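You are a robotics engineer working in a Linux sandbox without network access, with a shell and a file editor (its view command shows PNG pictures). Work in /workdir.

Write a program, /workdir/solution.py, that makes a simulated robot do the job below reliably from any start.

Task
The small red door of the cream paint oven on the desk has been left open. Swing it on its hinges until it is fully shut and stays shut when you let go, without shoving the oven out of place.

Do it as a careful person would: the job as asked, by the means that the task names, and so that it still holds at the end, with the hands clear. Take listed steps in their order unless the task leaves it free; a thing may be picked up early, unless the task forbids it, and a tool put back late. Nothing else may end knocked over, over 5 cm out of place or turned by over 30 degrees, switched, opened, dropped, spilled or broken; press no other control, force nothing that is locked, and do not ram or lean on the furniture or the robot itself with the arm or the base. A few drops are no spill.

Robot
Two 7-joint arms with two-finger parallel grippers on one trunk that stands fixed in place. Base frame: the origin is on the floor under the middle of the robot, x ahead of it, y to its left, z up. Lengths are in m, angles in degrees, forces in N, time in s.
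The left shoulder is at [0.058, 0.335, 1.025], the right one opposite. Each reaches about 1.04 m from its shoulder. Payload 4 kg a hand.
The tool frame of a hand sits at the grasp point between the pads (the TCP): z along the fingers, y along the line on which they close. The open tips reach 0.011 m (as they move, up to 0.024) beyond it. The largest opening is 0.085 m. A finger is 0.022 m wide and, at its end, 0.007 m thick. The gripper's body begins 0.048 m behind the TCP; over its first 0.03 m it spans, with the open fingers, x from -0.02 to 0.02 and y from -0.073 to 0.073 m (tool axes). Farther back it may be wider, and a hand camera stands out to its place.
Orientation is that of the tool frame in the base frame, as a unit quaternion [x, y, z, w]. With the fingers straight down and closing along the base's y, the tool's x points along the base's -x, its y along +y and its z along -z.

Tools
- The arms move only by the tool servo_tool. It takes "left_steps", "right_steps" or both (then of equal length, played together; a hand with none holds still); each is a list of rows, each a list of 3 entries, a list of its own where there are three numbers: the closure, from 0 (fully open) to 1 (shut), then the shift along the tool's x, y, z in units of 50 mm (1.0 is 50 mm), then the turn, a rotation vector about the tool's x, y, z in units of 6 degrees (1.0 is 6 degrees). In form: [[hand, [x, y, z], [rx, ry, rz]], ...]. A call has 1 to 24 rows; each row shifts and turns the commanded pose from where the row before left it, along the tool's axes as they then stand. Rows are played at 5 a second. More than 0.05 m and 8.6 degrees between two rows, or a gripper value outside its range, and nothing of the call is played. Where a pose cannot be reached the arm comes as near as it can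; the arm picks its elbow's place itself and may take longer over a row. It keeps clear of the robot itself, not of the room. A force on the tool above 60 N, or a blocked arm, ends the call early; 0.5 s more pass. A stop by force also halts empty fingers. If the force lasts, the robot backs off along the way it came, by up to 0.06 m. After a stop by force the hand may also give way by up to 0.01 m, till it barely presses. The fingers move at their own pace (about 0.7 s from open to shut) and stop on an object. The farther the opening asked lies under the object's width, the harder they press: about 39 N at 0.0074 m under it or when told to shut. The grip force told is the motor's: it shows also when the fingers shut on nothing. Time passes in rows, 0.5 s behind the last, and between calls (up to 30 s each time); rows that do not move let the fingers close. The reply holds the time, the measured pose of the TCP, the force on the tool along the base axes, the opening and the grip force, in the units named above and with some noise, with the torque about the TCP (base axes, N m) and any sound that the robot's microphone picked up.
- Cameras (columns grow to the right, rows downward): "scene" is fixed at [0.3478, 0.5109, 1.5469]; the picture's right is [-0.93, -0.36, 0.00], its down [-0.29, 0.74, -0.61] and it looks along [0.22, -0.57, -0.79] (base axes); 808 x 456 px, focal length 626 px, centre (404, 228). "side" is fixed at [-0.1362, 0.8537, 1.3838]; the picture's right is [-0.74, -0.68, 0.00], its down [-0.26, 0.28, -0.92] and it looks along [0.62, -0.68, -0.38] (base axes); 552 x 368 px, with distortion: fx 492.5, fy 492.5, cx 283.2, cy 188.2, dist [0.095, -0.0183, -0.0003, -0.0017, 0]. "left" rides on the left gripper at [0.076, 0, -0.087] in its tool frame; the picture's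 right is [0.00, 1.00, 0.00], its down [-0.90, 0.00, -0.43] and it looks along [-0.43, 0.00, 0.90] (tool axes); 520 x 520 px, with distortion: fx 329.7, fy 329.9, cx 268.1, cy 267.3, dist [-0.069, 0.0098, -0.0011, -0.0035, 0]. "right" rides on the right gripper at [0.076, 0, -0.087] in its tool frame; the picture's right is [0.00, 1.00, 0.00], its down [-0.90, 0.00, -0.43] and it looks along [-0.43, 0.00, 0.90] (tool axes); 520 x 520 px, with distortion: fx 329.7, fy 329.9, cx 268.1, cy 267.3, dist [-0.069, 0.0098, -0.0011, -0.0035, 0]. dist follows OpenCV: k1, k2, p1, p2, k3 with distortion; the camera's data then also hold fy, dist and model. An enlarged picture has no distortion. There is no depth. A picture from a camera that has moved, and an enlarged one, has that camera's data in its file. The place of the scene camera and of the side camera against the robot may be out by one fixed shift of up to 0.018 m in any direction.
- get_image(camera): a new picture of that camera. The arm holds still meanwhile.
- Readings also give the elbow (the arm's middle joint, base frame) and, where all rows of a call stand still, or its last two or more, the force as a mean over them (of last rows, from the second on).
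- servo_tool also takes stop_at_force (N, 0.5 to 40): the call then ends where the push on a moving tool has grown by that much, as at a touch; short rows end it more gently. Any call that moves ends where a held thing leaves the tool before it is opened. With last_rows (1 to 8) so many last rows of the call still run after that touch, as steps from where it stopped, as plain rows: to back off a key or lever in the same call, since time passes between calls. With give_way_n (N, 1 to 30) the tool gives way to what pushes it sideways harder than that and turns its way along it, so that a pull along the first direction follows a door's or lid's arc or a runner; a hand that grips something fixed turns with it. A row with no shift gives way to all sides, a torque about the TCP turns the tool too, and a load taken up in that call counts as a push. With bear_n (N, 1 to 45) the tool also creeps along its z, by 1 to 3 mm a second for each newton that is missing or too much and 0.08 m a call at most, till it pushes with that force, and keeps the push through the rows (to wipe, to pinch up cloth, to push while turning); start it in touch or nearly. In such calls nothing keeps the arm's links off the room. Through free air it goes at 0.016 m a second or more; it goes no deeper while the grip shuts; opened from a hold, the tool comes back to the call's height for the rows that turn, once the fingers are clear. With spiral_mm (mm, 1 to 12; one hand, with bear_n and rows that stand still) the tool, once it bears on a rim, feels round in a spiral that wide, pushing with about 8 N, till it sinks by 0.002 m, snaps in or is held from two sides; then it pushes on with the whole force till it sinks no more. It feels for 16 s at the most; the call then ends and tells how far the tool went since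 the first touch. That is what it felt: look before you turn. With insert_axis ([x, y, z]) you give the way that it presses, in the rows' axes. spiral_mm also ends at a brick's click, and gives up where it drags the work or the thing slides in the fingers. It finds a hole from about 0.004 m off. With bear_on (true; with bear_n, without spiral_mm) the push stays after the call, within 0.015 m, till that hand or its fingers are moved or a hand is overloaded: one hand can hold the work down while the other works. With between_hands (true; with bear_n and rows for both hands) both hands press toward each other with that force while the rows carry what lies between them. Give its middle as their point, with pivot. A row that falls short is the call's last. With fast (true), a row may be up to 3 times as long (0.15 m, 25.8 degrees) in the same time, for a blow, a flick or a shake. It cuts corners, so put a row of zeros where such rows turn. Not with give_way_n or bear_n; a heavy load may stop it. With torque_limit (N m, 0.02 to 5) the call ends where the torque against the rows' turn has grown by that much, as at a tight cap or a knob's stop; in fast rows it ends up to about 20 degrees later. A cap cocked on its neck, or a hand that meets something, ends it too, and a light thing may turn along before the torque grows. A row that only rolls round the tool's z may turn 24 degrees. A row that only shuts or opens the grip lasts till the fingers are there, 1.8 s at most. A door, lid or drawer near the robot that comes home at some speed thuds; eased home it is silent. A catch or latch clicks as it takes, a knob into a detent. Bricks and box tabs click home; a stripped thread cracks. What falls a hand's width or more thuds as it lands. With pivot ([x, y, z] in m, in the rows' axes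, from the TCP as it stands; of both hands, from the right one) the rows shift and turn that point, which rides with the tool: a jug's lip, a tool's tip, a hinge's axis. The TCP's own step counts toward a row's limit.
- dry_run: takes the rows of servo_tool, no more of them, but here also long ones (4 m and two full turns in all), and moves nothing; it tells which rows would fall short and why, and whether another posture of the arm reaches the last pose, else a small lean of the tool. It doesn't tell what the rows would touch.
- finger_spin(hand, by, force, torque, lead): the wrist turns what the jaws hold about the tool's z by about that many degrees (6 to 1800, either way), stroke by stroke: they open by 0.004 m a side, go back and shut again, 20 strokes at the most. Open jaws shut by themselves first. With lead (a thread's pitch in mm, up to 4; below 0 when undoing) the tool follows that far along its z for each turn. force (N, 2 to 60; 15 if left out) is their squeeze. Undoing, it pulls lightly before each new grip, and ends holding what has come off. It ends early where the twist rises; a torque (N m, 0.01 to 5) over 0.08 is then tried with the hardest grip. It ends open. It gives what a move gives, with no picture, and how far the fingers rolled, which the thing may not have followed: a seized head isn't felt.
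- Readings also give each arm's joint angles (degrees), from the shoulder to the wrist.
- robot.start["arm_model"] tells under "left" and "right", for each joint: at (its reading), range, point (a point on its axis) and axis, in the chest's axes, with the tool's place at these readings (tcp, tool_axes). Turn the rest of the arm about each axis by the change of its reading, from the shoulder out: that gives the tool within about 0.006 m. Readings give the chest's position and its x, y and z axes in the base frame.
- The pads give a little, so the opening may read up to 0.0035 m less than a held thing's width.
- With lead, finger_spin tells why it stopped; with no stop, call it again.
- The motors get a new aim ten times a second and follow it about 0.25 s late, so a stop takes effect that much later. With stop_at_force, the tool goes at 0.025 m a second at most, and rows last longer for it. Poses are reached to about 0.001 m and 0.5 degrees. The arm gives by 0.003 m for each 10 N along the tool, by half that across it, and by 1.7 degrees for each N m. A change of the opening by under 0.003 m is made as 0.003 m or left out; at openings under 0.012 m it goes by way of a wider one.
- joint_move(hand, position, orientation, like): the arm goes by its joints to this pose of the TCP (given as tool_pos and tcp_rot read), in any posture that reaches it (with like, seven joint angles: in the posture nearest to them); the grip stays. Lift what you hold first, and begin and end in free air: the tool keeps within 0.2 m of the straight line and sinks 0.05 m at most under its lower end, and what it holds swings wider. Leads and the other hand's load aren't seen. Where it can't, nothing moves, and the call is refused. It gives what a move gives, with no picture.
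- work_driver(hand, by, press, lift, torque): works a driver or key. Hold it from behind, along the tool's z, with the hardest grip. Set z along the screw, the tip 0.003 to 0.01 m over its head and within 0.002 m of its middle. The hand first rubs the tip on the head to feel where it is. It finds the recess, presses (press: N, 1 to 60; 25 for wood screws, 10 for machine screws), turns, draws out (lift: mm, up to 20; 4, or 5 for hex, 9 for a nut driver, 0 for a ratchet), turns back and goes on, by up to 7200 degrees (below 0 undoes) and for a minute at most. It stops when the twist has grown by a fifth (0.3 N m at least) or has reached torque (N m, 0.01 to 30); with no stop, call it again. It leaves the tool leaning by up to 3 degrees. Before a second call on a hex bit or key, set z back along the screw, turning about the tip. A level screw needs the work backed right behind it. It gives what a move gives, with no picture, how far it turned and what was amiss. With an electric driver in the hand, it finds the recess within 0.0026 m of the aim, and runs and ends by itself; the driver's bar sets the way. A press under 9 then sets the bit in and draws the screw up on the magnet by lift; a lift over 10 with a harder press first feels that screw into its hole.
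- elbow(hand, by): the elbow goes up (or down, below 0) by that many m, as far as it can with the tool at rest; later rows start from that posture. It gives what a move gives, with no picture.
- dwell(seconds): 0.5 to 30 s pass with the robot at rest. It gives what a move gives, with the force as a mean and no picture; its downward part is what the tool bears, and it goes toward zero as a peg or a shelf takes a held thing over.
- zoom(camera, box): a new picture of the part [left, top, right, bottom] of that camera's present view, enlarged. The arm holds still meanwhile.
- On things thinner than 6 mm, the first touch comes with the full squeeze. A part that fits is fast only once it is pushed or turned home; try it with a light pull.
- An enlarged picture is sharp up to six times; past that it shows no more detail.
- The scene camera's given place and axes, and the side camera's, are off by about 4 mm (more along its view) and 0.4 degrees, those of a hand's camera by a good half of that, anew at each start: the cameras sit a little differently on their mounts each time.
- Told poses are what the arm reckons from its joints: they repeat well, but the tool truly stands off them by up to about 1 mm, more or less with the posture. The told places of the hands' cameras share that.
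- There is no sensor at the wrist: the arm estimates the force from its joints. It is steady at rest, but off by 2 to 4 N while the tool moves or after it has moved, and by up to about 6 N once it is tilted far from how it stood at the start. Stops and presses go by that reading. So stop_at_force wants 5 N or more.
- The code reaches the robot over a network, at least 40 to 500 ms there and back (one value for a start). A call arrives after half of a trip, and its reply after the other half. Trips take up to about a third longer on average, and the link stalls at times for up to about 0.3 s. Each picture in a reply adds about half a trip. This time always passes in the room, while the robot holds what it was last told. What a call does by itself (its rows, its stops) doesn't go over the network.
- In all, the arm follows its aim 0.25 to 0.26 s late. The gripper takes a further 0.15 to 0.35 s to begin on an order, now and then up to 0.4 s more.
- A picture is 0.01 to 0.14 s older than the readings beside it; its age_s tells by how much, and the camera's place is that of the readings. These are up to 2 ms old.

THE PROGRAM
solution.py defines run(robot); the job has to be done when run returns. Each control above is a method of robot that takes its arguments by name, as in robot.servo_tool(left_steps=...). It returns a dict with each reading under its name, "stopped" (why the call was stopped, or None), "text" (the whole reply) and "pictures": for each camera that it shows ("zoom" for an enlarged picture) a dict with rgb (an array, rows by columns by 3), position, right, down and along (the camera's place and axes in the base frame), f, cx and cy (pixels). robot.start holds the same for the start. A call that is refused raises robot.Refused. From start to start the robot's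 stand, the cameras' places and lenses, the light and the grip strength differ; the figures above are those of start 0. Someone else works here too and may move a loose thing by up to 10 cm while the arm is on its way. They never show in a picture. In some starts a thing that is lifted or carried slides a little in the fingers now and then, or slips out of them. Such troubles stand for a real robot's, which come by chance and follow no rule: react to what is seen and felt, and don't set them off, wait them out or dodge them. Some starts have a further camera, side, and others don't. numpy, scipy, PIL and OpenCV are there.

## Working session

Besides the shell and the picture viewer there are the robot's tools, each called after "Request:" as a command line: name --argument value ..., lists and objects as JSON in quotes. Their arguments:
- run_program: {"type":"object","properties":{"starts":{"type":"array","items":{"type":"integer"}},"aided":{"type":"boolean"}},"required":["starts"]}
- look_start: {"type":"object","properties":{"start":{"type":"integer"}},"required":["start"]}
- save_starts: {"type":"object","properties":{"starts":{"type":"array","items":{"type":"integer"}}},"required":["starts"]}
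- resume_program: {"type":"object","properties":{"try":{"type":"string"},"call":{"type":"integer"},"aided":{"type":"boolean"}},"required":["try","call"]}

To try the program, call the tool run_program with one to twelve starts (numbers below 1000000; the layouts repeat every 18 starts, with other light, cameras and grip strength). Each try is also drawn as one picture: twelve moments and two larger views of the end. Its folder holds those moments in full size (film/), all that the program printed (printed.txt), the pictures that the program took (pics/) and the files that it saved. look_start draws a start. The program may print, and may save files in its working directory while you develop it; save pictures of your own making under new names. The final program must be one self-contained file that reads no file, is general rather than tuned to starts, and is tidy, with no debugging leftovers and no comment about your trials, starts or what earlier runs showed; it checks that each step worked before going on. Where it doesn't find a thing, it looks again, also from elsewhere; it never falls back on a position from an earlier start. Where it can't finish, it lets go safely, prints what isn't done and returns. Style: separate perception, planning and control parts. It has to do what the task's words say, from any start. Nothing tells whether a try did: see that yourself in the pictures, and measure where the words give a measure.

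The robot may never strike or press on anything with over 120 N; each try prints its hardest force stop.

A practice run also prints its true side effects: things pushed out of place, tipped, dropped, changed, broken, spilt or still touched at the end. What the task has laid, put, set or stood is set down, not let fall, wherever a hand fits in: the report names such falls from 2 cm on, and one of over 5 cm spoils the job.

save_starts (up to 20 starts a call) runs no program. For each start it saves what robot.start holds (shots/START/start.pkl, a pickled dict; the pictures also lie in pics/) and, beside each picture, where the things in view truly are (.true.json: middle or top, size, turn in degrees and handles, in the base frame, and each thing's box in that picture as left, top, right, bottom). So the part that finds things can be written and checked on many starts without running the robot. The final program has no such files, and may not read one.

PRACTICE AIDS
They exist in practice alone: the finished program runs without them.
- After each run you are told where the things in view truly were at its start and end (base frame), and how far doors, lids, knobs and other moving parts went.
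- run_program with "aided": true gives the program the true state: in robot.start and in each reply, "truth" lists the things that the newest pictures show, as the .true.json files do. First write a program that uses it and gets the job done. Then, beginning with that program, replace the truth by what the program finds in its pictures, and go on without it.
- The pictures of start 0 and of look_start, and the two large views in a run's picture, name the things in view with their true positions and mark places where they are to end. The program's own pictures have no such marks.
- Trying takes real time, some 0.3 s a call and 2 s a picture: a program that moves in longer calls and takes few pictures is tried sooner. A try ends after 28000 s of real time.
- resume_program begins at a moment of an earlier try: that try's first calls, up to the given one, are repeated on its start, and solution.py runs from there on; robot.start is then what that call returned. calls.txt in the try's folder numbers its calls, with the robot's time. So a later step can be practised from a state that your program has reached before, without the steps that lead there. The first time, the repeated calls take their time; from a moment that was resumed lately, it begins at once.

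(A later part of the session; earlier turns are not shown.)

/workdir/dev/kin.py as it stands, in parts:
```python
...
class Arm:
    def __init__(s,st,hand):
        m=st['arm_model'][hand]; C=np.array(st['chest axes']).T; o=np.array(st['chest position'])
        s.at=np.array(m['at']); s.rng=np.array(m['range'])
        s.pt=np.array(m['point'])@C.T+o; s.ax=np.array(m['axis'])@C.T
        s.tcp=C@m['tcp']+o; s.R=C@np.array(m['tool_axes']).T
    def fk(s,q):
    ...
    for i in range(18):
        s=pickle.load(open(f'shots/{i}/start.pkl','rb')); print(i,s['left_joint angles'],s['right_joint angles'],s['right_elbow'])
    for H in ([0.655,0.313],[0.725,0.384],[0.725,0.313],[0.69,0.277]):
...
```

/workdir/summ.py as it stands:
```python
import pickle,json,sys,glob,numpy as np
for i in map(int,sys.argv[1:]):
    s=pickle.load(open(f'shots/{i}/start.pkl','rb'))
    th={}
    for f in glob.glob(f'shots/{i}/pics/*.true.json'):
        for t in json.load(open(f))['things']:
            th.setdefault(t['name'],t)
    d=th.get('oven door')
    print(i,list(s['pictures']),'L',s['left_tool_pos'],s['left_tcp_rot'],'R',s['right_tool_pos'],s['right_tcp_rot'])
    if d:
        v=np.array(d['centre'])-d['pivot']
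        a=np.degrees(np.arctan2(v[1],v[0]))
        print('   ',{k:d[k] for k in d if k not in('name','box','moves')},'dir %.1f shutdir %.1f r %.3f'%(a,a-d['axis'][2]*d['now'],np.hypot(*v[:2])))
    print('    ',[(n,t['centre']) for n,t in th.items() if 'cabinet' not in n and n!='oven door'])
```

```bash
cd /workdir; python3 summ.py $(seq 18 57) | grep pivot | sed 's/.*pivot/pivot/' | sort | uniq -c; python3 summ.py $(seq 18 57) | grep -c side
cat > dev/data.py <<'E'
import pickle,json,glob,numpy as np
def load(i):
    s=pickle.load(open(f'/workdir/shots/{i}/start.pkl','rb'))
    d=[t for t in json.load(open(f'/workdir/shots/{i}/pics/000_scene.true.json'))['things'] if t['name']=='oven door'][0]
    return s,d
E
cat > dev/col.py <<'E'
import sys; sys.path.insert(0,'dev')
from data import *; import cv2
def feats(rgb):
    im=cv2.GaussianBlur(rgb.astype(np.float32),(0,0),0.8); r,g,b=im[...,0],im[...,1],im[...,2]
    hue=np.degrees(np.arctan2(np.sqrt(3)*(g-b),2*r-g-b)); sat=(r-np.maximum(g,b))/(r+8)
    return hue,sat
tiles=[]
for i in range(58):
    s,d=load(i); line=f'{i} '
    for c in ('left','scene','side'):
        p=s['pictures'][c]; hue,sat=feats(p['rgb'])
        u=np.array([np.cos(np.radians(-125)),np.sin(np.radians(-125)),0])
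        X=np.array([np.r_[d['pivot'][:2],z]+u*t for t in np.linspace(.02,.23,30) for z in (.773,.875)])
        R=np.array([p['right'],p['down'],p['along']]); K=np.array([[p['f'],0,p['cx']],[0,p.get('fy',p['f']),p['cy']],[0,0,1]])
        px=cv2.projectPoints((X-p['position'])@R.T,np.zeros(3),np.zeros(3),K,np.array(p.get('dist',np.zeros(5)),float))[0][:,0].round().astype(int)
        ok=(px>=0).all(1)&(px[:,0]<hue.shape[1])&(px[:,1]<hue.shape[0]); px=px[ok]
        h,sa=hue[px[:,1],px[:,0]],sat[px[:,1],px[:,0]]; k=(sa>.25)&(h<18)
        if k.sum()>5: line+=f"| {c} h {np.percentile(h[k],10):4.0f} {np.percentile(h[k],90):3.0f} s {np.percentile(sa[k],10):.2f} {np.percentile(sa[k],90):.2f} R {np.median(p['rgb'][px[k,1],px[k,0],0]):3.0f}"
        if c!='side':
            m=(hue<11)&(hue>-25)&(sat>.3); im=p['rgb'].copy(); im[m]=(0,255,0)
            tiles.append(cv2.resize(im,(200 if c=='left' else 300,200),interpolation=cv2.INTER_AREA))
    if i%2==0: print(line)
cv2.imwrite('dev/c.png',np.vstack([np.hstack(tiles[i:i+8]) for i in range(36,36+72,8)])[...,::-1])
E
python3 dev/col.py
```

```text
      7 pivot': [0.655, 0.313, 0.82], 'now': 80.0, 'shut_open': [0.0, 110.0]} dir -125.4 shutdir -45.4 r 0.131
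     13 pivot': [0.69, 0.277, 0.82], 'now': 80.0, 'shut_open': [0.0, 110.0]} dir -125.3 shutdir -45.3 r 0.130
     13 pivot': [0.725, 0.313, 0.82], 'now': 80.0, 'shut_open': [0.0, 110.0]} dir -125.0 shutdir -45.0 r 0.131
      4 pivot': [0.725, 0.383, 0.82], 'now': 80.0, 'shut_open': [0.0, 110.0]} dir -125.3 shutdir -45.3 r 0.130
      3 pivot': [0.725, 0.384, 0.82], 'now': 80.0, 'shut_open': [0.0, 110.0]} dir -125.0 shutdir -45.0 r 0.131
40
0 | left h    4   8 s 0.55 0.61 R  88| scene h    3   6 s 0.49 0.59 R 113| side h    3   7 s 0.59 0.62 R  92
2 | left h    4   6 s 0.57 0.62 R 123| scene h    4   6 s 0.56 0.63 R 118| side h    5  13 s 0.50 0.55 R 115
4 | left h    4   6 s 0.54 0.61 R 118| scene h    3   8 s 0.57 0.63 R 122| side h    5  10 s 0.37 0.55 R 122
6 | left h    5   7 s 0.57 0.62 R 121| scene h    3   7 s 0.50 0.56 R 124| side h    4  11 s 0.52 0.59 R 113
8 | left h    4   8 s 0.56 0.63 R 118| scene h    3   6 s 0.53 0.59 R 100| side h   11  17 s 0.46 0.52 R 124
10 | left h    4   7 s 0.56 0.62 R 104| scene h    2   6 s 0.56 0.62 R 100| side h    8  14 s 0.45 0.52 R 125
12 | left h    4   6 s 0.56 0.61 R 109| scene h    5   7 s 0.59 0.63 R 117| side h    3   5 s 0.61 0.64 R 112
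14 | left h    5   7 s 0.57 0.62 R 108| scene h    4   7 s 0.58 0.62 R 139| side h    5   9 s 0.46 0.52 R 105
16 | left h    4   6 s 0.56 0.61 R 117| scene h    3   7 s 0.56 0.64 R 118| side h    8  17 s 0.49 0.56 R 113
18 | left h    4   8 s 0.57 0.63 R 118| scene h    5  15 s 0.51 0.61 R 148| side h    3   8 s 0.58 0.63 R 111
20 | left h    3   6 s 0.59 0.62 R 112| scene h    3  11 s 0.50 0.55 R 113| side h    6  10 s 0.52 0.56 R 130
22 | left h    3   6 s 0.57 0.63 R 102| scene h    4   6 s 0.59 0.63 R 103| side h    5  11 s 0.50 0.55 R  92
24 | left h    5   7 s 0.55 0.62 R 116| scene h    4  18 s 0.43 0.60 R 104| side h    4   7 s 0.60 0.62 R 101
26 | left h    3   6 s 0.56 0.62 R 140| scene h    2  12 s 0.51 0.60 R 131| side h    0  12 s 0.46 0.55 R 105
28 | left h    5   7 s 0.58 0.61 R 109| scene h    3  16 s 0.45 0.53 R 114| side h    3   6 s 0.58 0.62 R 110
30 | left h    4   6 s 0.58 0.62 R 110| scene h    4   7 s 0.58 0.64 R 113| side h    6  17 s 0.36 0.59 R 120
32 | left h    5   7 s 0.55 0.62 R 107| scene h    4  13 s 0.49 0.58 R 118| side h    4   7 s 0.60 0.64 R 104
34 | left h    4   7 s 0.57 0.64 R 118| scene h    4  15 s 0.42 0.59 R 116| side h    6   8 s 0.60 0.64 R 115
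36 | left h    5   8 s 0.58 0.63 R 144| scene h    2   7 s 0.50 0.63 R 128| side h    3   7 s 0.58 0.62 R 122
38 | left h    4   7 s 0.56 0.64 R  98| scene h    5  10 s 0.54 0.60 R 123| side h    5  12 s 0.51 0.56 R 105
40 | left h    6   9 s 0.59 0.63 R 130| scene h    4   7 s 0.59 0.64 R 129| side h    4   7 s 0.58 0.61 R 110
42 | left h    4   6 s 0.58 0.63 R 139| scene h    3   6 s 0.57 0.63 R 152| side h    7  12 s 0.50 0.54 R 130
44 | left h    4   7 s 0.57 0.63 R 114| scene h    4   7 s 0.55 0.60 R 108| side h    3   7 s 0.60 0.64 R 105
46 | left h    3   6 s 0.58 0.63 R 111| scene h    3   6 s 0.58 0.63 R 112| side h    4   7 s 0.57 0.61 R 123
48 | left h    5   7 s 0.59 0.64 R 122| scene h    4   9 s 0.53 0.57 R 124| side h   12  18 s 0.44 0.52 R 153
50 | left h    4   6 s 0.60 0.63 R 118| scene h    6  13 s 0.37 0.59 R  90| side h    6  17 s 0.47 0.59 R  95
52 | left h    5   8 s 0.59 0.64 R 108| scene h    6   7 s 0.57 0.61 R 116| side h    8  14 s 0.50 0.57 R 125
54 | left h    5   9 s 0.57 0.62 R  93| scene h    3  16 s 0.50 0.60 R  89| side h    4  11 s 0.53 0.57 R  87
56 | left h    4   7 s 0.61 0.63 R  99| scene h    4  12 s 0.52 0.59 R 108| side h    4   6 s 0.58 0.61 R  95
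```

View /workdir/dev/c.png

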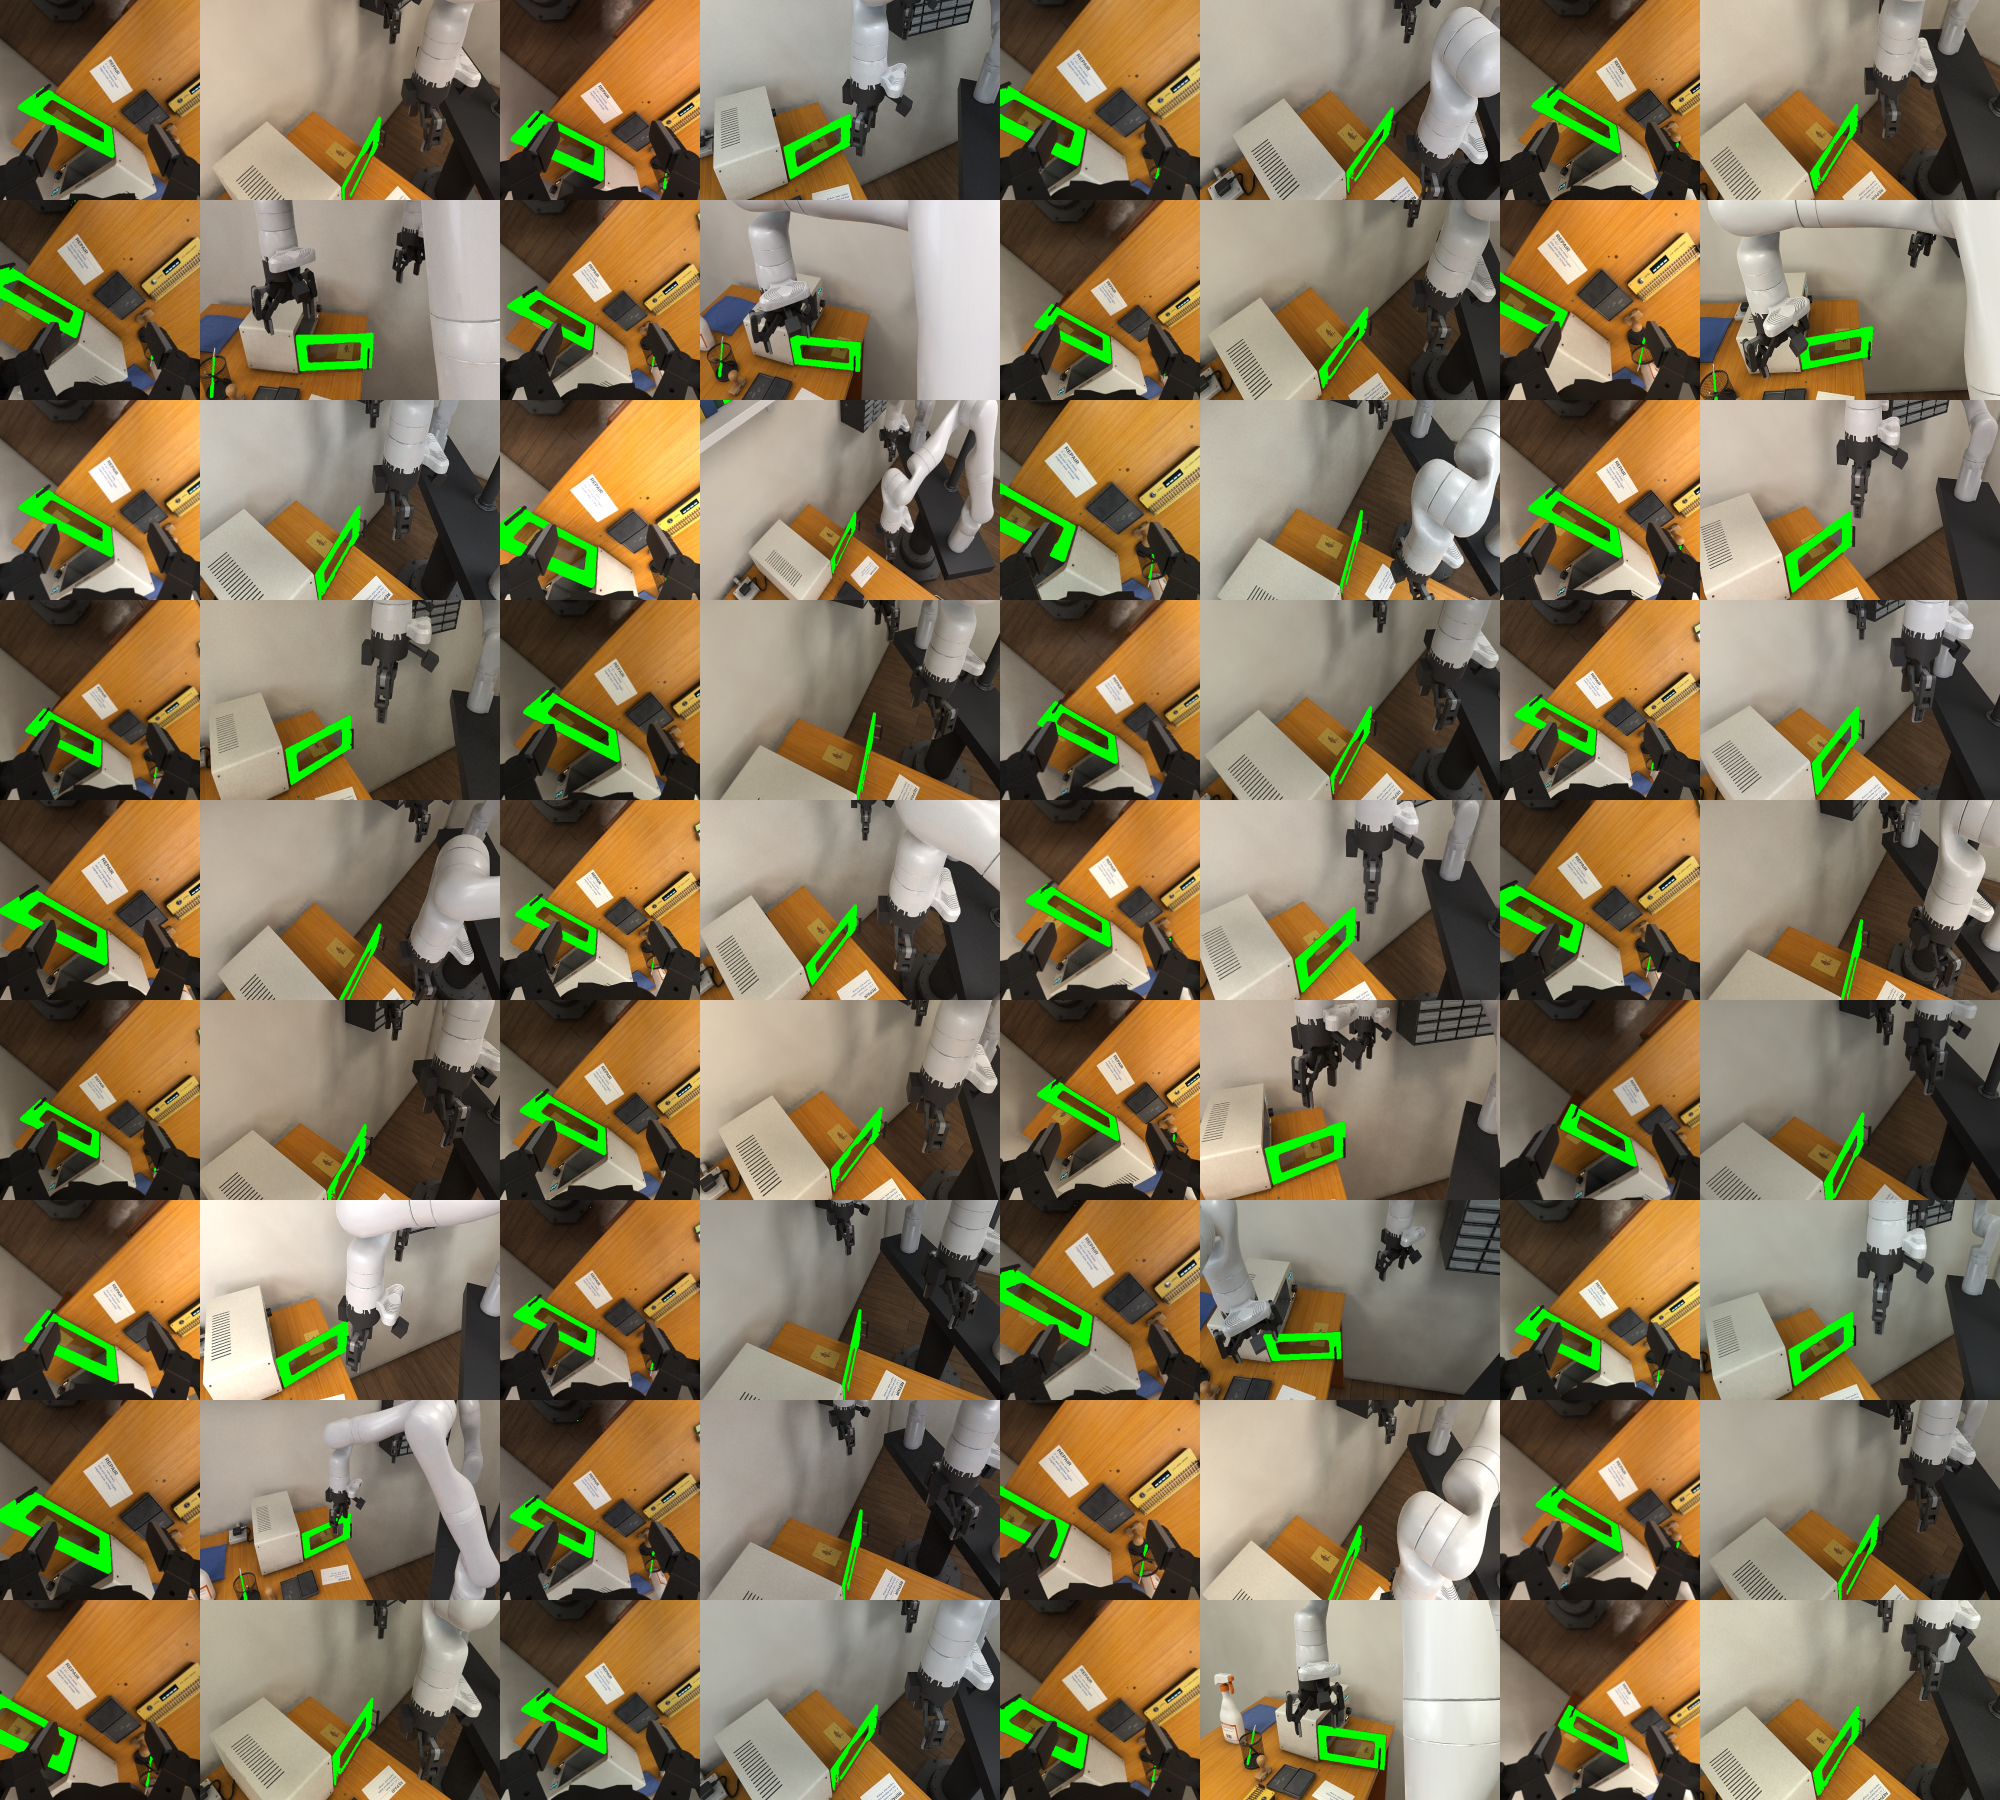

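```bash
cd /workdir; cp solution.py dev/exp2.py; cat > solution.py <<'E'
"""Shut the red door of the paint oven.

The door is found by its colour, and a box model of door and housing is fitted
to pictures of a hand's camera. Closed fingertips then push the door's top rail
round the hinge till it is felt to stop, the hand withdraws, and new pictures
tell whether the door is shut.

Lengths are in m, angles in degrees, forces in N.
"""
from dataclasses import dataclass

import cv2
import numpy as np
from scipy.ndimage import map_coordinates
from scipy.optimize import least_squares, minimize
from scipy.spatial.distance import cdist
from scipy.spatial.transform import Rotation

UP = np.array([0.0, 0.0, 1.0])
HANDS = ("left", "right")

# The oven's parts as boxes (low corner, high corner). The origin is on the hinge,
# half way up the door; x runs from it along the part, y into the oven, z up.
DOOR = np.array([[0.001, -0.005, -0.062], [0.251, 0.005, 0.062]])
HOUSING = np.array([[-0.002, 0.007, -0.079], [0.317, 0.190, 0.080]])
MOUTH = np.array([[0.008, 0.007, -0.057], [0.247, 0.007, 0.057]])
WIDEST_OPENING = 120.0

# The hand, in the tool frame.
CAMERA_PLACE = np.array([0.076, 0.0, -0.087])
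CAMERA_TILT = 25.5
FINGERTIP = np.array([[x, y, 0.024] for x in (-0.011, 0.011) for y in (-0.007, 0.007)])
OPEN, CLOSED = 0.0, 1.0


class Trouble(Exception):
    """A step did not work out; the message says how."""


@dataclass(frozen=True)
class Pose:
    """A place and axes (the columns of a matrix) in the base frame."""
    position: np.ndarray
    axes: np.ndarray

    def to_base(self, points):
        return points @ self.axes.T + self.position

    def to_local(self, points):
        return (points - self.position) @ self.axes

    def shifted(self, by):
        return Pose(self.position + by, self.axes)

    def turn_to(self, other):
        """The rotation vector, about this pose's axes, that leads to the other."""
        return Rotation.from_matrix(self.axes.T @ other.axes).as_rotvec(degrees=True)


def upright_axes(heading):
    return Rotation.from_euler("z", heading, degrees=True).as_matrix()


def bearing(vector):
    return np.degrees(np.arctan2(vector[1], vector[0]))


def wrapped(angle):
    return (angle + 180.0) % 360.0 - 180.0


@dataclass(frozen=True)
class Oven:
    """Where the oven stands, which way its front runs and how far its door is open."""
    hinge: np.ndarray
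    heading: float
    opening: float

    @property
    def housing(self):
        return Pose(self.hinge, upright_axes(self.heading))

    @property
    def door(self):
        return self.door_at(self.opening)

    @property
    def door_middle(self):
        return self.door.to_base(DOOR.mean(0))

    def door_at(self, opening):
        return Pose(self.hinge, upright_axes(self.heading - opening))


# ---------------------------------------------------------------- perception

class View:
    """An undistorted picture with its camera and the colour maps used below."""

    def __init__(self, picture, tool=None):
        """Give the tool's pose for a hand's camera, so that its fingers are left out."""
        self.camera = Pose(np.asarray(picture["position"], float),
                           np.column_stack([picture[k] for k in ("right", "down", "along")]))
        self.focal = np.array([picture["f"], picture.get("fy", picture["f"])])
        self.centre = np.array([picture["cx"], picture["cy"]])
        rgb = np.ascontiguousarray(picture["rgb"])
        if picture.get("dist") is not None:
            matrix = np.diag([*self.focal, 1.0])
            matrix[:2, 2] = self.centre
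            rgb = cv2.undistort(rgb, matrix, np.asarray(picture["dist"], float))
        self.size = np.array(rgb.shape[1::-1])
        self.last_clear_row = self.size[1]
        if tool is not None:
            self.last_clear_row = self.project(tool.to_base(FINGERTIP))[0][:, 1].min() - 4

        r, g, b = np.moveaxis(cv2.GaussianBlur(rgb.astype(np.float32), (0, 0), 0.9), 2, 0)
        hue = np.degrees(np.arctan2(np.sqrt(3) * (g - b), 2 * r - g - b))
        red = (hue > -25) & (hue < 12) & (r - np.maximum(g, b) > 0.3 * (r + 8))
        _, labels, stats, _ = cv2.connectedComponentsWithStats(red.astype(np.uint8))
        red &= stats[labels, cv2.CC_STAT_AREA] >= 40
        self.pixels_to_red = cv2.distanceTransform((~red).astype(np.uint8), cv2.DIST_L2, 5)
        self.pale = ((b > 60) & (b > 0.55 * r) & (b < 1.2 * r)).astype(np.float32)
        # Linear in the colours, so that blur does not shift an edge.
        self.redness = r - 2 * g + b
        self.paleness = b

    def project(self, points):
        """Pixels and depths of points of the base frame."""
        local = self.camera.to_local(points)
        depth = local[..., 2]
        return local[..., :2] / np.maximum(depth, 1e-3)[..., None] * self.focal + self.centre, depth

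    def frames(self, points):
        pixels, depth = self.project(points)
        return (depth > 0.03) & np.all((pixels > 3) & (pixels < self.size - 4), axis=-1)

    def shows(self, points):
        """Which points are in the picture and clear of the camera's own fingers."""
        return self.frames(points) & (self.project(points)[0][..., 1] < self.last_clear_row)

    def on_red(self, points, tolerance):
        """1 for points seen on red, fading to 0 for those farther from it than the tolerance."""
        pixels, depth = self.project(points)
        gap = sample(self.pixels_to_red, pixels) * depth / self.focal[0]
        return np.exp(-np.minimum(np.abs(gap) / tolerance, 10) ** 2) * self.frames(points)


def sample(image, pixels):
    return map_coordinates(image, [pixels[..., 1], pixels[..., 0]], order=1, mode="nearest")


def door_frame_points():
    """Points round the door's red frame, from its middle."""
    x, _, z = (DOOR[1] - DOOR[0]) / 2 - 0.008
    rails = [[u, 0, h] for u in np.linspace(-x, x, 9) for h in (-z, z)]
    stiles = [[u, 0, h] for u in (-x, x) for h in (-z / 3, z / 3)]
    return np.array(rails + stiles)


def find_door(views):
    """The upright frame that lies on red in two views or more, or None.

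    Its origin is the door's middle; which end has the hinge is left open.
    """
    frame = door_frame_points()
    places = np.mgrid[0.1:1.2:0.02, -0.9:0.9:0.02, 0.4:1.4:0.02].reshape(3, -1).T
    votes = sum(view.on_red(places, 0.06) for view in views)
    best = np.argsort(-votes)[:2500]
    places = places[best[votes[best] > 1.0]]
    if len(places) == 0:
        return None

    def cover(points, tolerance):
        return np.array([view.on_red(points, tolerance).mean(-1) for view in views])

    def pose_of(values):
        return Pose(values[:3] / 100, upright_axes(values[3]))

    def refined(values):
        for tolerance in (0.02, 0.008):
            values = minimize(lambda v: -cover(pose_of(v).to_base(frame), tolerance).sum(), values,
                              method="Nelder-Mead",
                              options={"initial_simplex": values + np.vstack([np.zeros(4), np.diag([1, 1, 1, 4])]),
                                       "xatol": 0.05, "fatol": 1e-3}).x
        return pose_of(values)

    seeds = []
    for heading in range(0, 180, 12):
        scores = cover(places[:, None] + frame @ upright_axes(heading).T, 0.025).sum(0)
        seeds.append((scores.max(), np.append(100 * places[scores.argmax()], heading)))
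    seeds.sort(key=lambda seed: -seed[0])
    door = max((refined(values) for _, values in seeds[:3]),
               key=lambda pose: cover(pose.to_base(frame), 0.008).sum())
    return door if (cover(door.to_base(frame), 0.02) > 0.55).sum() >= 2 else None


def box_edges(box):
    """Each edge of a box: its two ends and its two faces, as (axis, side)."""
    for along in range(3):
        a, b = (along + 1) % 3, (along + 2) % 3
        for i in (0, 1):
            for j in (0, 1):
                ends = box.copy()
                ends[:, a], ends[:, b] = box[i, a], box[j, b]
                yield ends, ((a, i), (b, j))


def faces_eye(box, face, eye):
    axis, side = face
    return eye[axis] > box[1, axis] if side else eye[axis] < box[0, axis]


def outline(box, eye):
    """The edges of a box's silhouette, each with a point on its inner side."""
    return [(ends, box.mean(0)) for ends, faces in box_edges(box)
            if faces_eye(box, faces[0], eye) != faces_eye(box, faces[1], eye)]


def housing_edges(eye):
    """The housing's edges that show in a picture, each with a point on its paler side."""
    edges = outline(HOUSING, eye)
    front, top = (1, 0), (2, 1)
    if faces_eye(HOUSING, front, eye + [0, 0.03, 0]):
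        edges += [(ends, 2 * ends.mean(0) - MOUTH.mean(0)) for ends, faces in box_edges(MOUTH)
                  if front in faces]
        edges += [(ends, ends.mean(0) + [0, 0.05, 0]) for ends, faces in box_edges(HOUSING)
                  if set(faces) == {front, top}]
    return edges


def hidden_by(box, pose, eye, points):
    """Which points lie behind a box as seen from the eye."""
    origin = pose.to_local(eye)
    rays = pose.to_local(points) - origin
    rays[np.abs(rays) < 1e-9] = 1e-9
    crossings = (box[:, None] - origin) / rays
    enters, leaves = crossings.min(0).max(1), crossings.max(0).min(1)
    return (enters < leaves) & (enters < 1) & (leaves > 0)


@dataclass
class EdgeMatch:
    """Points on the edges of one part, and where one picture shows those edges."""
    view: View
    part: str
    points: np.ndarray
    normals: np.ndarray
    targets: np.ndarray
    contrast: np.ndarray

    @property
    def found(self):
        return self.contrast > 10

    def misses(self, oven):
        """How many pixels each point lies off its edge."""
        pixels, _ = self.view.project(getattr(oven, self.part).to_base(self.points))
        return ((pixels - self.targets) * self.normals).sum(1)

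    def fitting(self, oven):
        return self.found & (np.abs(self.misses(oven)) < 2.0)


def match_edges(view, oven, part, reach, occlusion=True):
    """Search up to `reach` pixels across the edges of the "door" or the "housing"."""
    pose, eye = getattr(oven, part), view.camera.position
    if part == "door":
        edges, image = outline(DOOR, pose.to_local(eye)), view.redness
        blocker = HOUSING, oven.housing
    else:
        edges, image = housing_edges(pose.to_local(eye)), view.paleness
        blocker = DOOR + [[-0.003], [0.003]], oven.door
    points, normals = [], []
    for ends, bright_side in edges:
        count = max(int(np.linalg.norm(ends[1] - ends[0]) / 0.006), 1)
        points.append(np.linspace(ends[0], ends[1], count + 2)[1:-1])
        first, last, bright = view.project(pose.to_base(np.vstack([ends, bright_side])))[0]
        normal = np.array([first[1] - last[1], last[0] - first[0]])
        normal *= np.sign(normal @ (bright - first)) / max(np.linalg.norm(normal), 1e-9)
        normals.append(np.tile(normal, (count, 1)))
    points, normals = np.vstack(points), np.vstack(normals)
    keep = view.shows(pose.to_base(points))
    if occlusion:
        keep &= ~hidden_by(*blocker, eye, pose.to_base(points))
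    points, normals = points[keep], normals[keep]

    offsets = np.arange(-reach, reach + 0.1, 0.25)
    across = view.project(pose.to_base(points))[0][:, None] + offsets[:, None] * normals[:, None]
    steps = sample(image, across + 1.5 * normals[:, None]) - sample(image, across - 1.5 * normals[:, None])
    best = np.arange(len(points)), steps.argmax(1)
    return EdgeMatch(view, part, points, normals, across[best], steps[best])


def fit_edges(views, oven, parts, reaches):
    """Move the oven's model till the edges of these parts lie on those in the pictures."""
    def oven_of(values):
        return Oven(values[:3] / 1000, values[3], values[4])

    for reach in reaches:
        matches = [match_edges(view, oven, part, reach, occlusion=len(parts) > 1)
                   for view in views for part in parts]
        before = np.array([*(1000 * oven.hinge), oven.heading, oven.opening])

        def residuals(values):
            misses = [match.misses(oven_of(values))[match.found] for match in matches]
            return np.concatenate(misses + [0.02 * (values - before)])

        oven = oven_of(least_squares(residuals, before, loss="cauchy", f_scale=max(reach / 4, 1.0)).x)
    return oven


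def pale_top(views, oven):
    """The share of the housing's top that looks pale."""
    low, high = HOUSING
    grid = np.mgrid[low[0] + 0.02:high[0] - 0.02:10j, low[1] + 0.02:high[1] - 0.02:6j, high[2]:high[2]:1j]
    points = oven.housing.to_base(grid.reshape(3, -1).T)
    seen = np.concatenate([sample(view.pale, view.project(points[view.shows(points)])[0]) for view in views])
    return seen.mean() if len(seen) >= 10 else 0.0


def housing_score(views, oven):
    contrast = np.concatenate([match_edges(view, oven, "housing", 2).contrast for view in views])
    return (np.clip(contrast, 0, 30) - 6).sum() * pale_top(views, oven)


def fit_oven(views):
    """The oven as these close views show it, or None if its model does not fit them."""
    door = find_door(views)
    if door is None:
        return None
    candidates = []
    for heading in bearing(door.axes[:, 0]) + np.array([0.0, 180.0]):
        hinge = door.position - upright_axes(heading) @ DOOR.mean(0)
        slab = fit_edges(views, Oven(hinge, heading, 0.0), ["door"], (10, 6, 3))
        candidates += [Oven(slab.hinge, wrapped(slab.heading - slab.opening + opening), opening)
                       for opening in np.arange(-2.0, WIDEST_OPENING, 1.0)]
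    oven = max(candidates, key=lambda candidate: housing_score(views, candidate))
    oven = fit_edges(views, oven, ["door", "housing"], (5, 4, 3, 3))
    housing_points = sum(match_edges(view, oven, "housing", 3).fitting(oven).sum() for view in views)
    fits = all(shows_door(view, oven, 3) for view in views)
    return oven if fits and housing_points >= 60 and pale_top(views, oven) > 0.7 else None


def shows_door(view, oven, reach):
    """Whether the picture has the door's outline within `reach` pixels of the model's."""
    found = match_edges(view, oven, "door", reach).found
    return len(found) >= 20 and found.mean() > 0.6


# ------------------------------------------------------------------ planning

PUSH_POINT = np.array([0.195, DOOR[0, 1], 0.042])   # on the top rail, beside the handle
STAND_OFF = 0.04          # gap to the door while the fingers go down and up
HOVER_HEIGHT = 0.12       # over the push point, clear of the housing
EASE_ANGLE = 4.0          # the door is eased home from this far before its stop to as far past it
EASY_POSTURE = np.array([0.0, 20.0, 0.0, 80.0, 0.0, 60.0, 0.0])
JOINT_MARGIN = 6.0
ARM_CLEARANCE = 0.15      # between the middle lines of the two arms


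class ArmModel:
    """The kinematics of one arm."""

    def __init__(self, start, hand):
        model = start["arm_model"][hand]
        chest = Pose(np.array(start["chest position"]), np.array(start["chest axes"]).T)
        self.rest = np.array(model["at"])
        self.limits = np.array(model["range"]).T + [[JOINT_MARGIN], [-JOINT_MARGIN]]
        self.points = chest.to_base(np.array(model["point"]))
        self.axes = np.array(model["axis"]) @ chest.axes.T
        self.tool = Pose(chest.to_base(np.array(model["tcp"])), chest.axes @ np.array(model["tool_axes"]).T)
        self.shoulder = self.points[1]

    def forward(self, joints):
        """The tool's pose and the places of the joints."""
        turns = Rotation.from_rotvec(self.axes * (joints - self.rest)[:, None], degrees=True).as_matrix()
        moved, places = Pose(np.zeros(3), np.eye(3)), []
        for turn, point in zip(turns, self.points):
            places.append(moved.to_base(point))
            moved = Pose(moved.to_base(point - turn @ point), moved.axes @ turn)
        return Pose(moved.to_base(self.tool.position), moved.axes @ self.tool.axes), places

    def middle_line(self, joints):
        tool, places = self.forward(joints)
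        corners = [places[1], places[3], places[5], tool.position]
        return np.vstack([np.linspace(a, b, 12) for a, b in zip(corners, corners[1:])])

    def solve(self, pose, seed):
        """Joint angles near the easy posture that give the pose, or None."""
        def residuals(joints):
            tool, _ = self.forward(joints)
            return np.concatenate([1000 * (tool.position - pose.position), 5 * tool.turn_to(pose),
                                   0.02 * (joints - EASY_POSTURE)])

        result = least_squares(residuals, seed, bounds=self.limits, ftol=1e-4, max_nfev=200)
        return result.x if np.linalg.norm(result.fun[:6]) < 2.0 else None

    def entry_posture(self, poses, other_arm):
        """The posture at the first pose, if all are in reach and clear of the other arm's middle line."""
        postures = [EASY_POSTURE]
        for pose in poses:
            joints = self.solve(pose, postures[-1])
            if joints is None or cdist(self.middle_line(joints), other_arm).min() < ARM_CLEARANCE:
                return None
            postures.append(joints)
        return postures[1]


def tool_axes(heading, dip):
    """Fingers along a heading and dipped below level, with the camera on their upper side."""
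    level = np.array([[0.0, 0.0, 1.0], [0.0, -1.0, 0.0], [1.0, 0.0, 0.0]])
    return Rotation.from_euler("yz", [dip, heading], degrees=True).as_matrix() @ level


def viewing_pose(target, heading, dip, distance):
    """The pose from which the hand's camera sees the target well above the fingers."""
    camera = target - distance * tool_axes(heading, dip)[:, 2]
    axes = tool_axes(heading, dip - CAMERA_TILT + 12.0)
    return Pose(camera - axes @ CAMERA_PLACE, axes)


def plan_views(arm, other_arm, target, distance):
    """Two (pose, posture) pairs that look down on the target from either side."""
    ahead = bearing(target - arm.shoulder)
    stations = []
    for sides in ((-25, -18, -10), (25, 18, 10, 3)):
        for side in sides:
            pose = viewing_pose(target, ahead + side, 67.0, distance)
            posture = arm.entry_posture([pose], other_arm)
            if posture is not None:
                stations.append((pose, posture))
                break
        else:
            raise Trouble("the arm cannot get to a place from which to look at the door")
    return stations


def pushing_pose(arm, oven, opening, follow, gap=0.0):
    """The pose that puts the closed fingertips on the door's rail, or a gap before it.

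    The fingers dip less the farther the arm reaches, which keeps the wrist bent,
    and turn by the share `follow` from the arm's direction toward the door's normal.
    """
    door = oven.door_at(opening)
    point, inward = door.to_base(PUSH_POINT), door.axes[:, 1]
    reach = point - arm.shoulder
    heading = bearing(reach) + follow * wrapped(bearing(inward) - bearing(reach))
    axes = tool_axes(heading, np.interp(np.linalg.norm(reach[:2]), [0.55, 0.85], [76.0, 55.0]))
    corners = FINGERTIP @ axes.T
    lead = ((corners - corners.mean(0)) @ inward).max()
    return Pose(point - corners.mean(0) - (lead + gap) * inward, axes)


@dataclass
class PushPlan:
    hover: Pose
    posture: np.ndarray
    lowered: Pose
    swing: list
    ease: list


def plan_push(arm, other_arm, oven):
    """The way down before the door, round the hinge and onto the stop."""
    first = max(oven.opening + 2.0, EASE_ANGLE)
    openings = np.linspace(first, EASE_ANGLE, int(np.ceil((first - EASE_ANGLE) / 3.0)) + 1)
    for follow in (0.45, 0.3, 0.15):
        lowered = pushing_pose(arm, oven, oven.opening, follow, STAND_OFF)
        hover = lowered.shifted(HOVER_HEIGHT * UP)
        swing = [pushing_pose(arm, oven, opening, follow) for opening in openings]
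        ease = [pushing_pose(arm, oven, opening, follow) for opening in (0.0, -EASE_ANGLE)]
        posture = arm.entry_posture([hover, lowered] + swing[::4] + ease, other_arm)
        if posture is not None:
            return PushPlan(hover, posture, lowered, swing, ease)
    raise Trouble("the arm cannot follow the door's swing")


def opening_at_fingers(oven, tool):
    """The door's opening if it lies against the fingertips."""
    corners = oven.housing.to_local(tool.to_base(FINGERTIP))
    radii = np.hypot(corners[:, 0], corners[:, 1])
    return np.degrees(np.arctan2(-corners[:, 1], corners[:, 0]) + np.arcsin(PUSH_POINT[1] / radii)).min()


# ------------------------------------------------------------------- control

GUARD_FORCE = 10.0        # ends a move that meets something
SEAT_FORCE = 8.0          # tells that the door is on its stop
MAX_ROWS = 24


class Rig:
    """Moves the arms, checks that they arrive, and takes pictures."""

    def __init__(self, robot):
        self.robot = robot
        self.reading = robot.start
        self.cameras = list(robot.start["pictures"])
        self.arms = {hand: ArmModel(robot.start, hand) for hand in HANDS}

    def pose(self, hand):
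        return Pose(np.array(self.reading[f"{hand}_tool_pos"]),
                    Rotation.from_quat(self.reading[f"{hand}_tcp_rot"]).as_matrix())

    def other_arm(self, hand):
        other = HANDS[1 - HANDS.index(hand)]
        return self.arms[other].middle_line(np.array(self.reading[f"{other}_joint angles"]))

    def view_of(self, camera, picture):
        return View(picture, self.pose(camera) if camera in HANDS else None)

    def look(self, camera):
        return self.view_of(camera, self.robot.get_image(camera=camera)["pictures"][camera])

    def is_at(self, hand, pose, tolerance):
        now = self.pose(hand)
        return np.linalg.norm(now.position - pose.position) < tolerance and np.linalg.norm(now.turn_to(pose)) < 5.0

    def set_grip(self, hand, closure):
        self.reading = self.robot.servo_tool(**{f"{hand}_steps": [[closure, [0, 0, 0], [0, 0, 0]]]})

    def travel(self, hand, pose, posture):
        """Go through free air to a pose, in a given posture."""
        self.reading = self.robot.joint_move(hand=hand, position=pose.position.tolist(), like=posture.tolist(),
                                             orientation=Rotation.from_matrix(pose.axes).as_quat().tolist())
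        if self.reading["stopped"] or not self.is_at(hand, pose, 0.01):
            raise Trouble("the arm did not get to where it was sent")

    def follow(self, hand, poses, closure, step, stop_force=None):
        """Pass through the poses in rows of at most `step`; False if the move was stopped."""
        rows, now = [], self.pose(hand)
        for pose in poses:
            shift, turn = pose.position - now.position, now.turn_to(pose)
            count = int(max(np.linalg.norm(shift) / step, np.linalg.norm(turn) / 4.0)) + 1
            for done in np.arange(count) / count:
                axes = now.axes @ Rotation.from_rotvec(done * turn, degrees=True).as_matrix()
                rows.append([closure, (shift @ axes / count / 0.05).tolist(), (turn / count / 6.0).tolist()])
            now = pose
        options = {} if stop_force is None else {"stop_at_force": stop_force}
        for first in range(0, len(rows), MAX_ROWS):
            self.reading = self.robot.servo_tool(**{f"{hand}_steps": rows[first:first + MAX_ROWS]}, **options)
            if self.reading["stopped"]:
                return False
        return True

    def guarded_move(self, hand, poses, closure, what):
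        if not self.follow(hand, poses, closure, 0.012, GUARD_FORCE):
            raise Trouble(f"the hand met resistance while {what}")
        if not self.is_at(hand, poses[-1], 0.006):
            raise Trouble(f"the arm fell short while {what}")

    def rise_to(self, hand, height, closure):
        pose = self.pose(hand)
        if pose.position[2] < height - 0.01:
            self.guarded_move(hand, [pose.shifted((height - pose.position[2]) * UP)], closure, "rising")


def withdraw(rig, hand, oven):
    """Back off the door, then rise above the oven."""
    tool = rig.pose(hand)
    away = tool.shifted(-STAND_OFF * oven.door_at(opening_at_fingers(oven, tool)).axes[:, 1])
    rig.follow(hand, [away, away.shifted(HOVER_HEIGHT * UP)], CLOSED, 0.012)


def push_door(rig, hand, oven):
    """Swing the door onto its stop and let go. Returns whether the stop was felt in its place."""
    plan = plan_push(rig.arms[hand], rig.other_arm(hand), oven)
    rig.travel(hand, plan.hover, plan.posture)
    rig.set_grip(hand, CLOSED)
    if not shows_door(rig.look(hand), oven, 10):
        raise Trouble("the door is no longer where it was measured")
    try:
        rig.guarded_move(hand, [plan.lowered], CLOSED, "going down before the door")
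        rig.guarded_move(hand, plan.swing, CLOSED, "swinging the door")
        stopped = not rig.follow(hand, plan.ease, CLOSED, 0.0015, SEAT_FORCE)
        print("DBG felt", stopped, opening_at_fingers(oven, rig.pose(hand)), rig.reading[hand + "_wrist_force"], rig.reading["stopped"])
        return stopped and abs(opening_at_fingers(oven, rig.pose(hand))) < 2.0
    finally:
        withdraw(rig, hand, oven)


# ------------------------------------------------------------------- the job

ROUNDS = 5
SHUT_WITHIN = 1.0         # the largest measured opening that counts as shut


def search_door(rig, views):
    """The door's middle; if these views do not show it, look again, also from higher up."""
    door = find_door(views) if views else None
    for hand in (None, *HANDS, *HANDS):
        if door is not None:
            break
        earlier = []
        if hand is not None:
            earlier = [rig.look(hand)]
            pose = rig.pose(hand)
            homeward = -pose.position * [1, 1, 0] / np.linalg.norm(pose.position[:2])
            rig.follow(hand, [pose.shifted(0.07 * UP + 0.06 * homeward)], OPEN, 0.012, GUARD_FORCE)
        door = find_door(earlier + [rig.look(camera) for camera in rig.cameras])
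    if door is None:
        raise Trouble("no red door is to be seen")
    return door.position


def measure_oven(rig, hand, target, distance):
    """Look at the door from two places above it and fit the oven's model."""
    rig.rise_to(hand, target[2] + 0.18, OPEN)
    rig.set_grip(hand, OPEN)
    views = []
    for pose, posture in plan_views(rig.arms[hand], rig.other_arm(hand), target, distance):
        rig.travel(hand, pose, posture)
        views.append(rig.look(hand))
    oven = fit_oven(views)
    print("DBG oven", oven, rig.reading["time_s"], rig.reading[hand + "_joint angles"])
    if oven is None:
        raise Trouble("the oven was not made out in the close pictures")
    return oven


def run(robot):
    rig = Rig(robot)
    views = [rig.view_of(camera, picture) for camera, picture in robot.start["pictures"].items()]
    target = hand = pushed = None
    seated, problem = False, "it was not reached"
    for attempt in range(ROUNDS):
        try:
            if target is None:
                target, views = search_door(rig, views), []
            hand = hand or min(HANDS, key=lambda h: np.linalg.norm(target - rig.arms[h].shoulder))
            oven = measure_oven(rig, hand, target, 0.42 + 0.03 * (attempt // 2))
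            if pushed is not None and np.linalg.norm(oven.hinge - pushed.hinge) > 0.015:
                print("The oven no longer stands where it did before the push.")
            last = attempt == ROUNDS - 1
            if oven.opening < SHUT_WITHIN and (seated or last):
                print(f"The door is shut (measured opening {max(oven.opening, 0.0):.1f} degrees), the hand is clear.")
                return
            problem = f"it stands {oven.opening:.0f} degrees open"
            if not last:
                pushed, seated = oven, False
                seated = push_door(rig, hand, oven)
                target = Oven(oven.hinge, oven.heading, 0.0).door_middle
        except (Trouble, robot.Refused) as trouble:
            problem, target, views = str(trouble), None, []
            print(f"Trouble: {problem}.")
    print(f"Not done: the oven's door was not seen to be shut; {problem}.")
E
cat > dev/t_coarse.py <<'E'
import sys,time; sys.path[:0]=['dev','.']
from data import *; import solution as S
from scipy.spatial.distance import cdist
class R: pass
for i in map(int,sys.argv[2:]):
    s,d=load(i); r=R(); r.start=s; rig=S.Rig(r); t=time.time()
    views=[rig.view_of(c,p) for c,p in s['pictures'].items() if c in sys.argv[1].split(',')]
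    door=S.find_door(views)
    ov=S.Oven(np.r_[d['pivot'][:2],0.824],-45,80)
    if door is None: print(i,None); continue
    print(i,np.round((door.position-ov.door_middle)*1000),'%.1f'%((S.bearing(door.axes[:,0])-55+90)%180-90),np.round([v.on_red(door.to_base(S.door_frame_points()),.02).mean() for v in views],2),'%.1fs'%(time.time()-t))
E
python3 dev/t_coarse.py scene,left,right $(seq 0 57)
```

```text
0 [-3. -6. -2.] -3.8 [0.97 0.13 1.  ] 0.6s
1 [ -2. -10.  -7.] -0.4 [1.   0.   0.99] 0.5s
2 [  1. -15. -23.] -2.3 [0.97 0.16 0.97] 0.5s
3 [ -0. -11. -16.] -1.4 [0.99 0.43 0.92] 0.5s
4 [ -3. -15. -10.] -1.7 [1. 0. 1.] 0.4s
5 [  5.  -6. -12.] -1.5 [0.87 0.45 0.94] 0.5s
6 [-7.  4. 10.] -2.0 [1.   0.   0.97] 0.4s
7 [-11. -10.   1.] 1.7 [0.95 0.05 1.  ] 0.4s
8 [ -8. -18. -10.] -0.5 [0.86 0.45 1.  ] 0.5s
9 [1. 2. 7.] -4.2 [0.97 0.33 0.96] 0.4s
10 [  3. -19. -17.] -1.0 [1. 0. 1.] 0.4s
11 [ -5. -13.  -3.] 0.2 [1.   0.21 0.96] 0.5s
12 [10.  8. -9.] -3.3 [0.94 0.27 0.98] 0.5s
13 [-5. -6. -7.] -0.5 [1.   0.18 1.  ] 0.5s
14 [  2. -10.  -8.] -2.6 [1.   0.17 1.  ] 0.5s
15 [  1. -23. -25.] -3.9 [1.   0.88 0.98] 0.4s
16 [ 14. -13. -26.] -4.8 [1.   0.81 0.98] 0.5s
17 [  4. -18. -28.] -3.3 [0.86 0.71 1.  ] 0.5s
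18 [ -5. -16.   5.] -1.9 [0.95 0.54 1.  ] 0.5s
19 [ -7. -13.   3.] -0.4 [1.   0.18 0.95] 0.5s
20 [ -1.  -3. -15.] 0.1 [1.   0.18 0.78] 0.5s
21 [  4. -12. -13.] -3.3 [1.   0.64 1.  ] 0.4s
22 [  3.  -5. -12.] -1.0 [1.   0.22 0.86] 0.5s
23 [ 1160.  -124. -1199.] -65.4 [1. 0. 1.] 0.5s
24 [ 14. -13. -26.] -5.3 [1.   0.68 0.99] 0.5s
25 None
26 [ -8. -10.  -3.] -0.3 [1.   0.36 1.  ] 0.5s
27 [  3. -17. -18.] -0.7 [1.   0.28 0.91] 0.5s
28 [ -7. -26. -27.] -1.1 [0.99 0.5  0.64] 0.5s
29 [ -7. -13.   4.] 0.8 [1.   0.14 1.  ] 0.5s
30 [  8. -12. -13.] -6.1 [1.   0.41 0.95] 0.5s
31 [ -6. -19.   4.] -0.4 [0.91 0.72 1.  ] 0.5s
32 [  1. -15. -27.] -1.9 [1. 0. 1.] 0.5s
33 [ -7. -10.  -7.] -0.5 [1.   0.14 0.99] 0.5s
34 [  4. -20. -28.] -5.5 [0.9  0.56 0.98] 0.5s
35 [ -1. -17. -23.] -1.5 [1.   0.11 0.97] 0.5s
36 [-8. -8. 17.] 0.1 [1.   0.27 1.  ] 0.5s
37 [  6. -18. -24.] 0.9 [0.82 0.17 0.84] 0.5s
38 [  4. -14. -17.] -2.7 [0.86 0.45 0.98] 0.5s
39 [ -1. -18. -22.] -4.2 [1.   0.72 1.  ] 0.5s
40 [-1. -7. -3.] -1.9 [1.   0.13 1.  ] 0.5s
41 [ -2. -12.  -2.] -1.2 [0.95 0.27 1.  ] 0.5s
42 [ 16. -13. -30.] -5.8 [1.   0.81 0.96] 0.5s
43 [ -6. -11. -15.] -1.4 [0.95 0.35 0.99] 0.5s
44 [ 33.   6. -37.] -1.8 [1. 0. 1.] 0.5s
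45 [-4. -9.  5.] -3.7 [1.   0.35 0.96] 0.5s
46 [ 10. -13. -14.] -6.2 [0.99 0.41 0.97] 0.5s
47 [-13. -14.   4.] 1.7 [1.   0.14 0.96] 0.5s
48 [  0. -18. -33.] -1.1 [0.81 0.49 0.63] 0.5s
49 [  3. -12.  -6.] -3.6 [0.93 0.62 1.  ] 0.5s
50 [ 7. -8.  4.] -2.4 [0.99 0.25 0.61] 0.5s
51 [  3. -16. -18.] -4.4 [1.   0.63 1.  ] 0.5s
52 [ 2930.  -693. -2258.] -21.9 [1. 0. 1.] 0.5s
53 [  4. -12. -22.] -3.4 [1.   0.72 1.  ] 0.5s
54 [ 0. -3. 12.] -2.0 [1. 0. 1.] 0.5s
55 [  4. -11. -11.] -3.5 [1.   0.36 1.  ] 0.5s
56 [ 5. -3. -7.] -0.5 [1.   0.05 0.92] 0.5s
57 [ 2. -6. -9.] -2.3 [1.   0.27 1.  ] 0.5s
```

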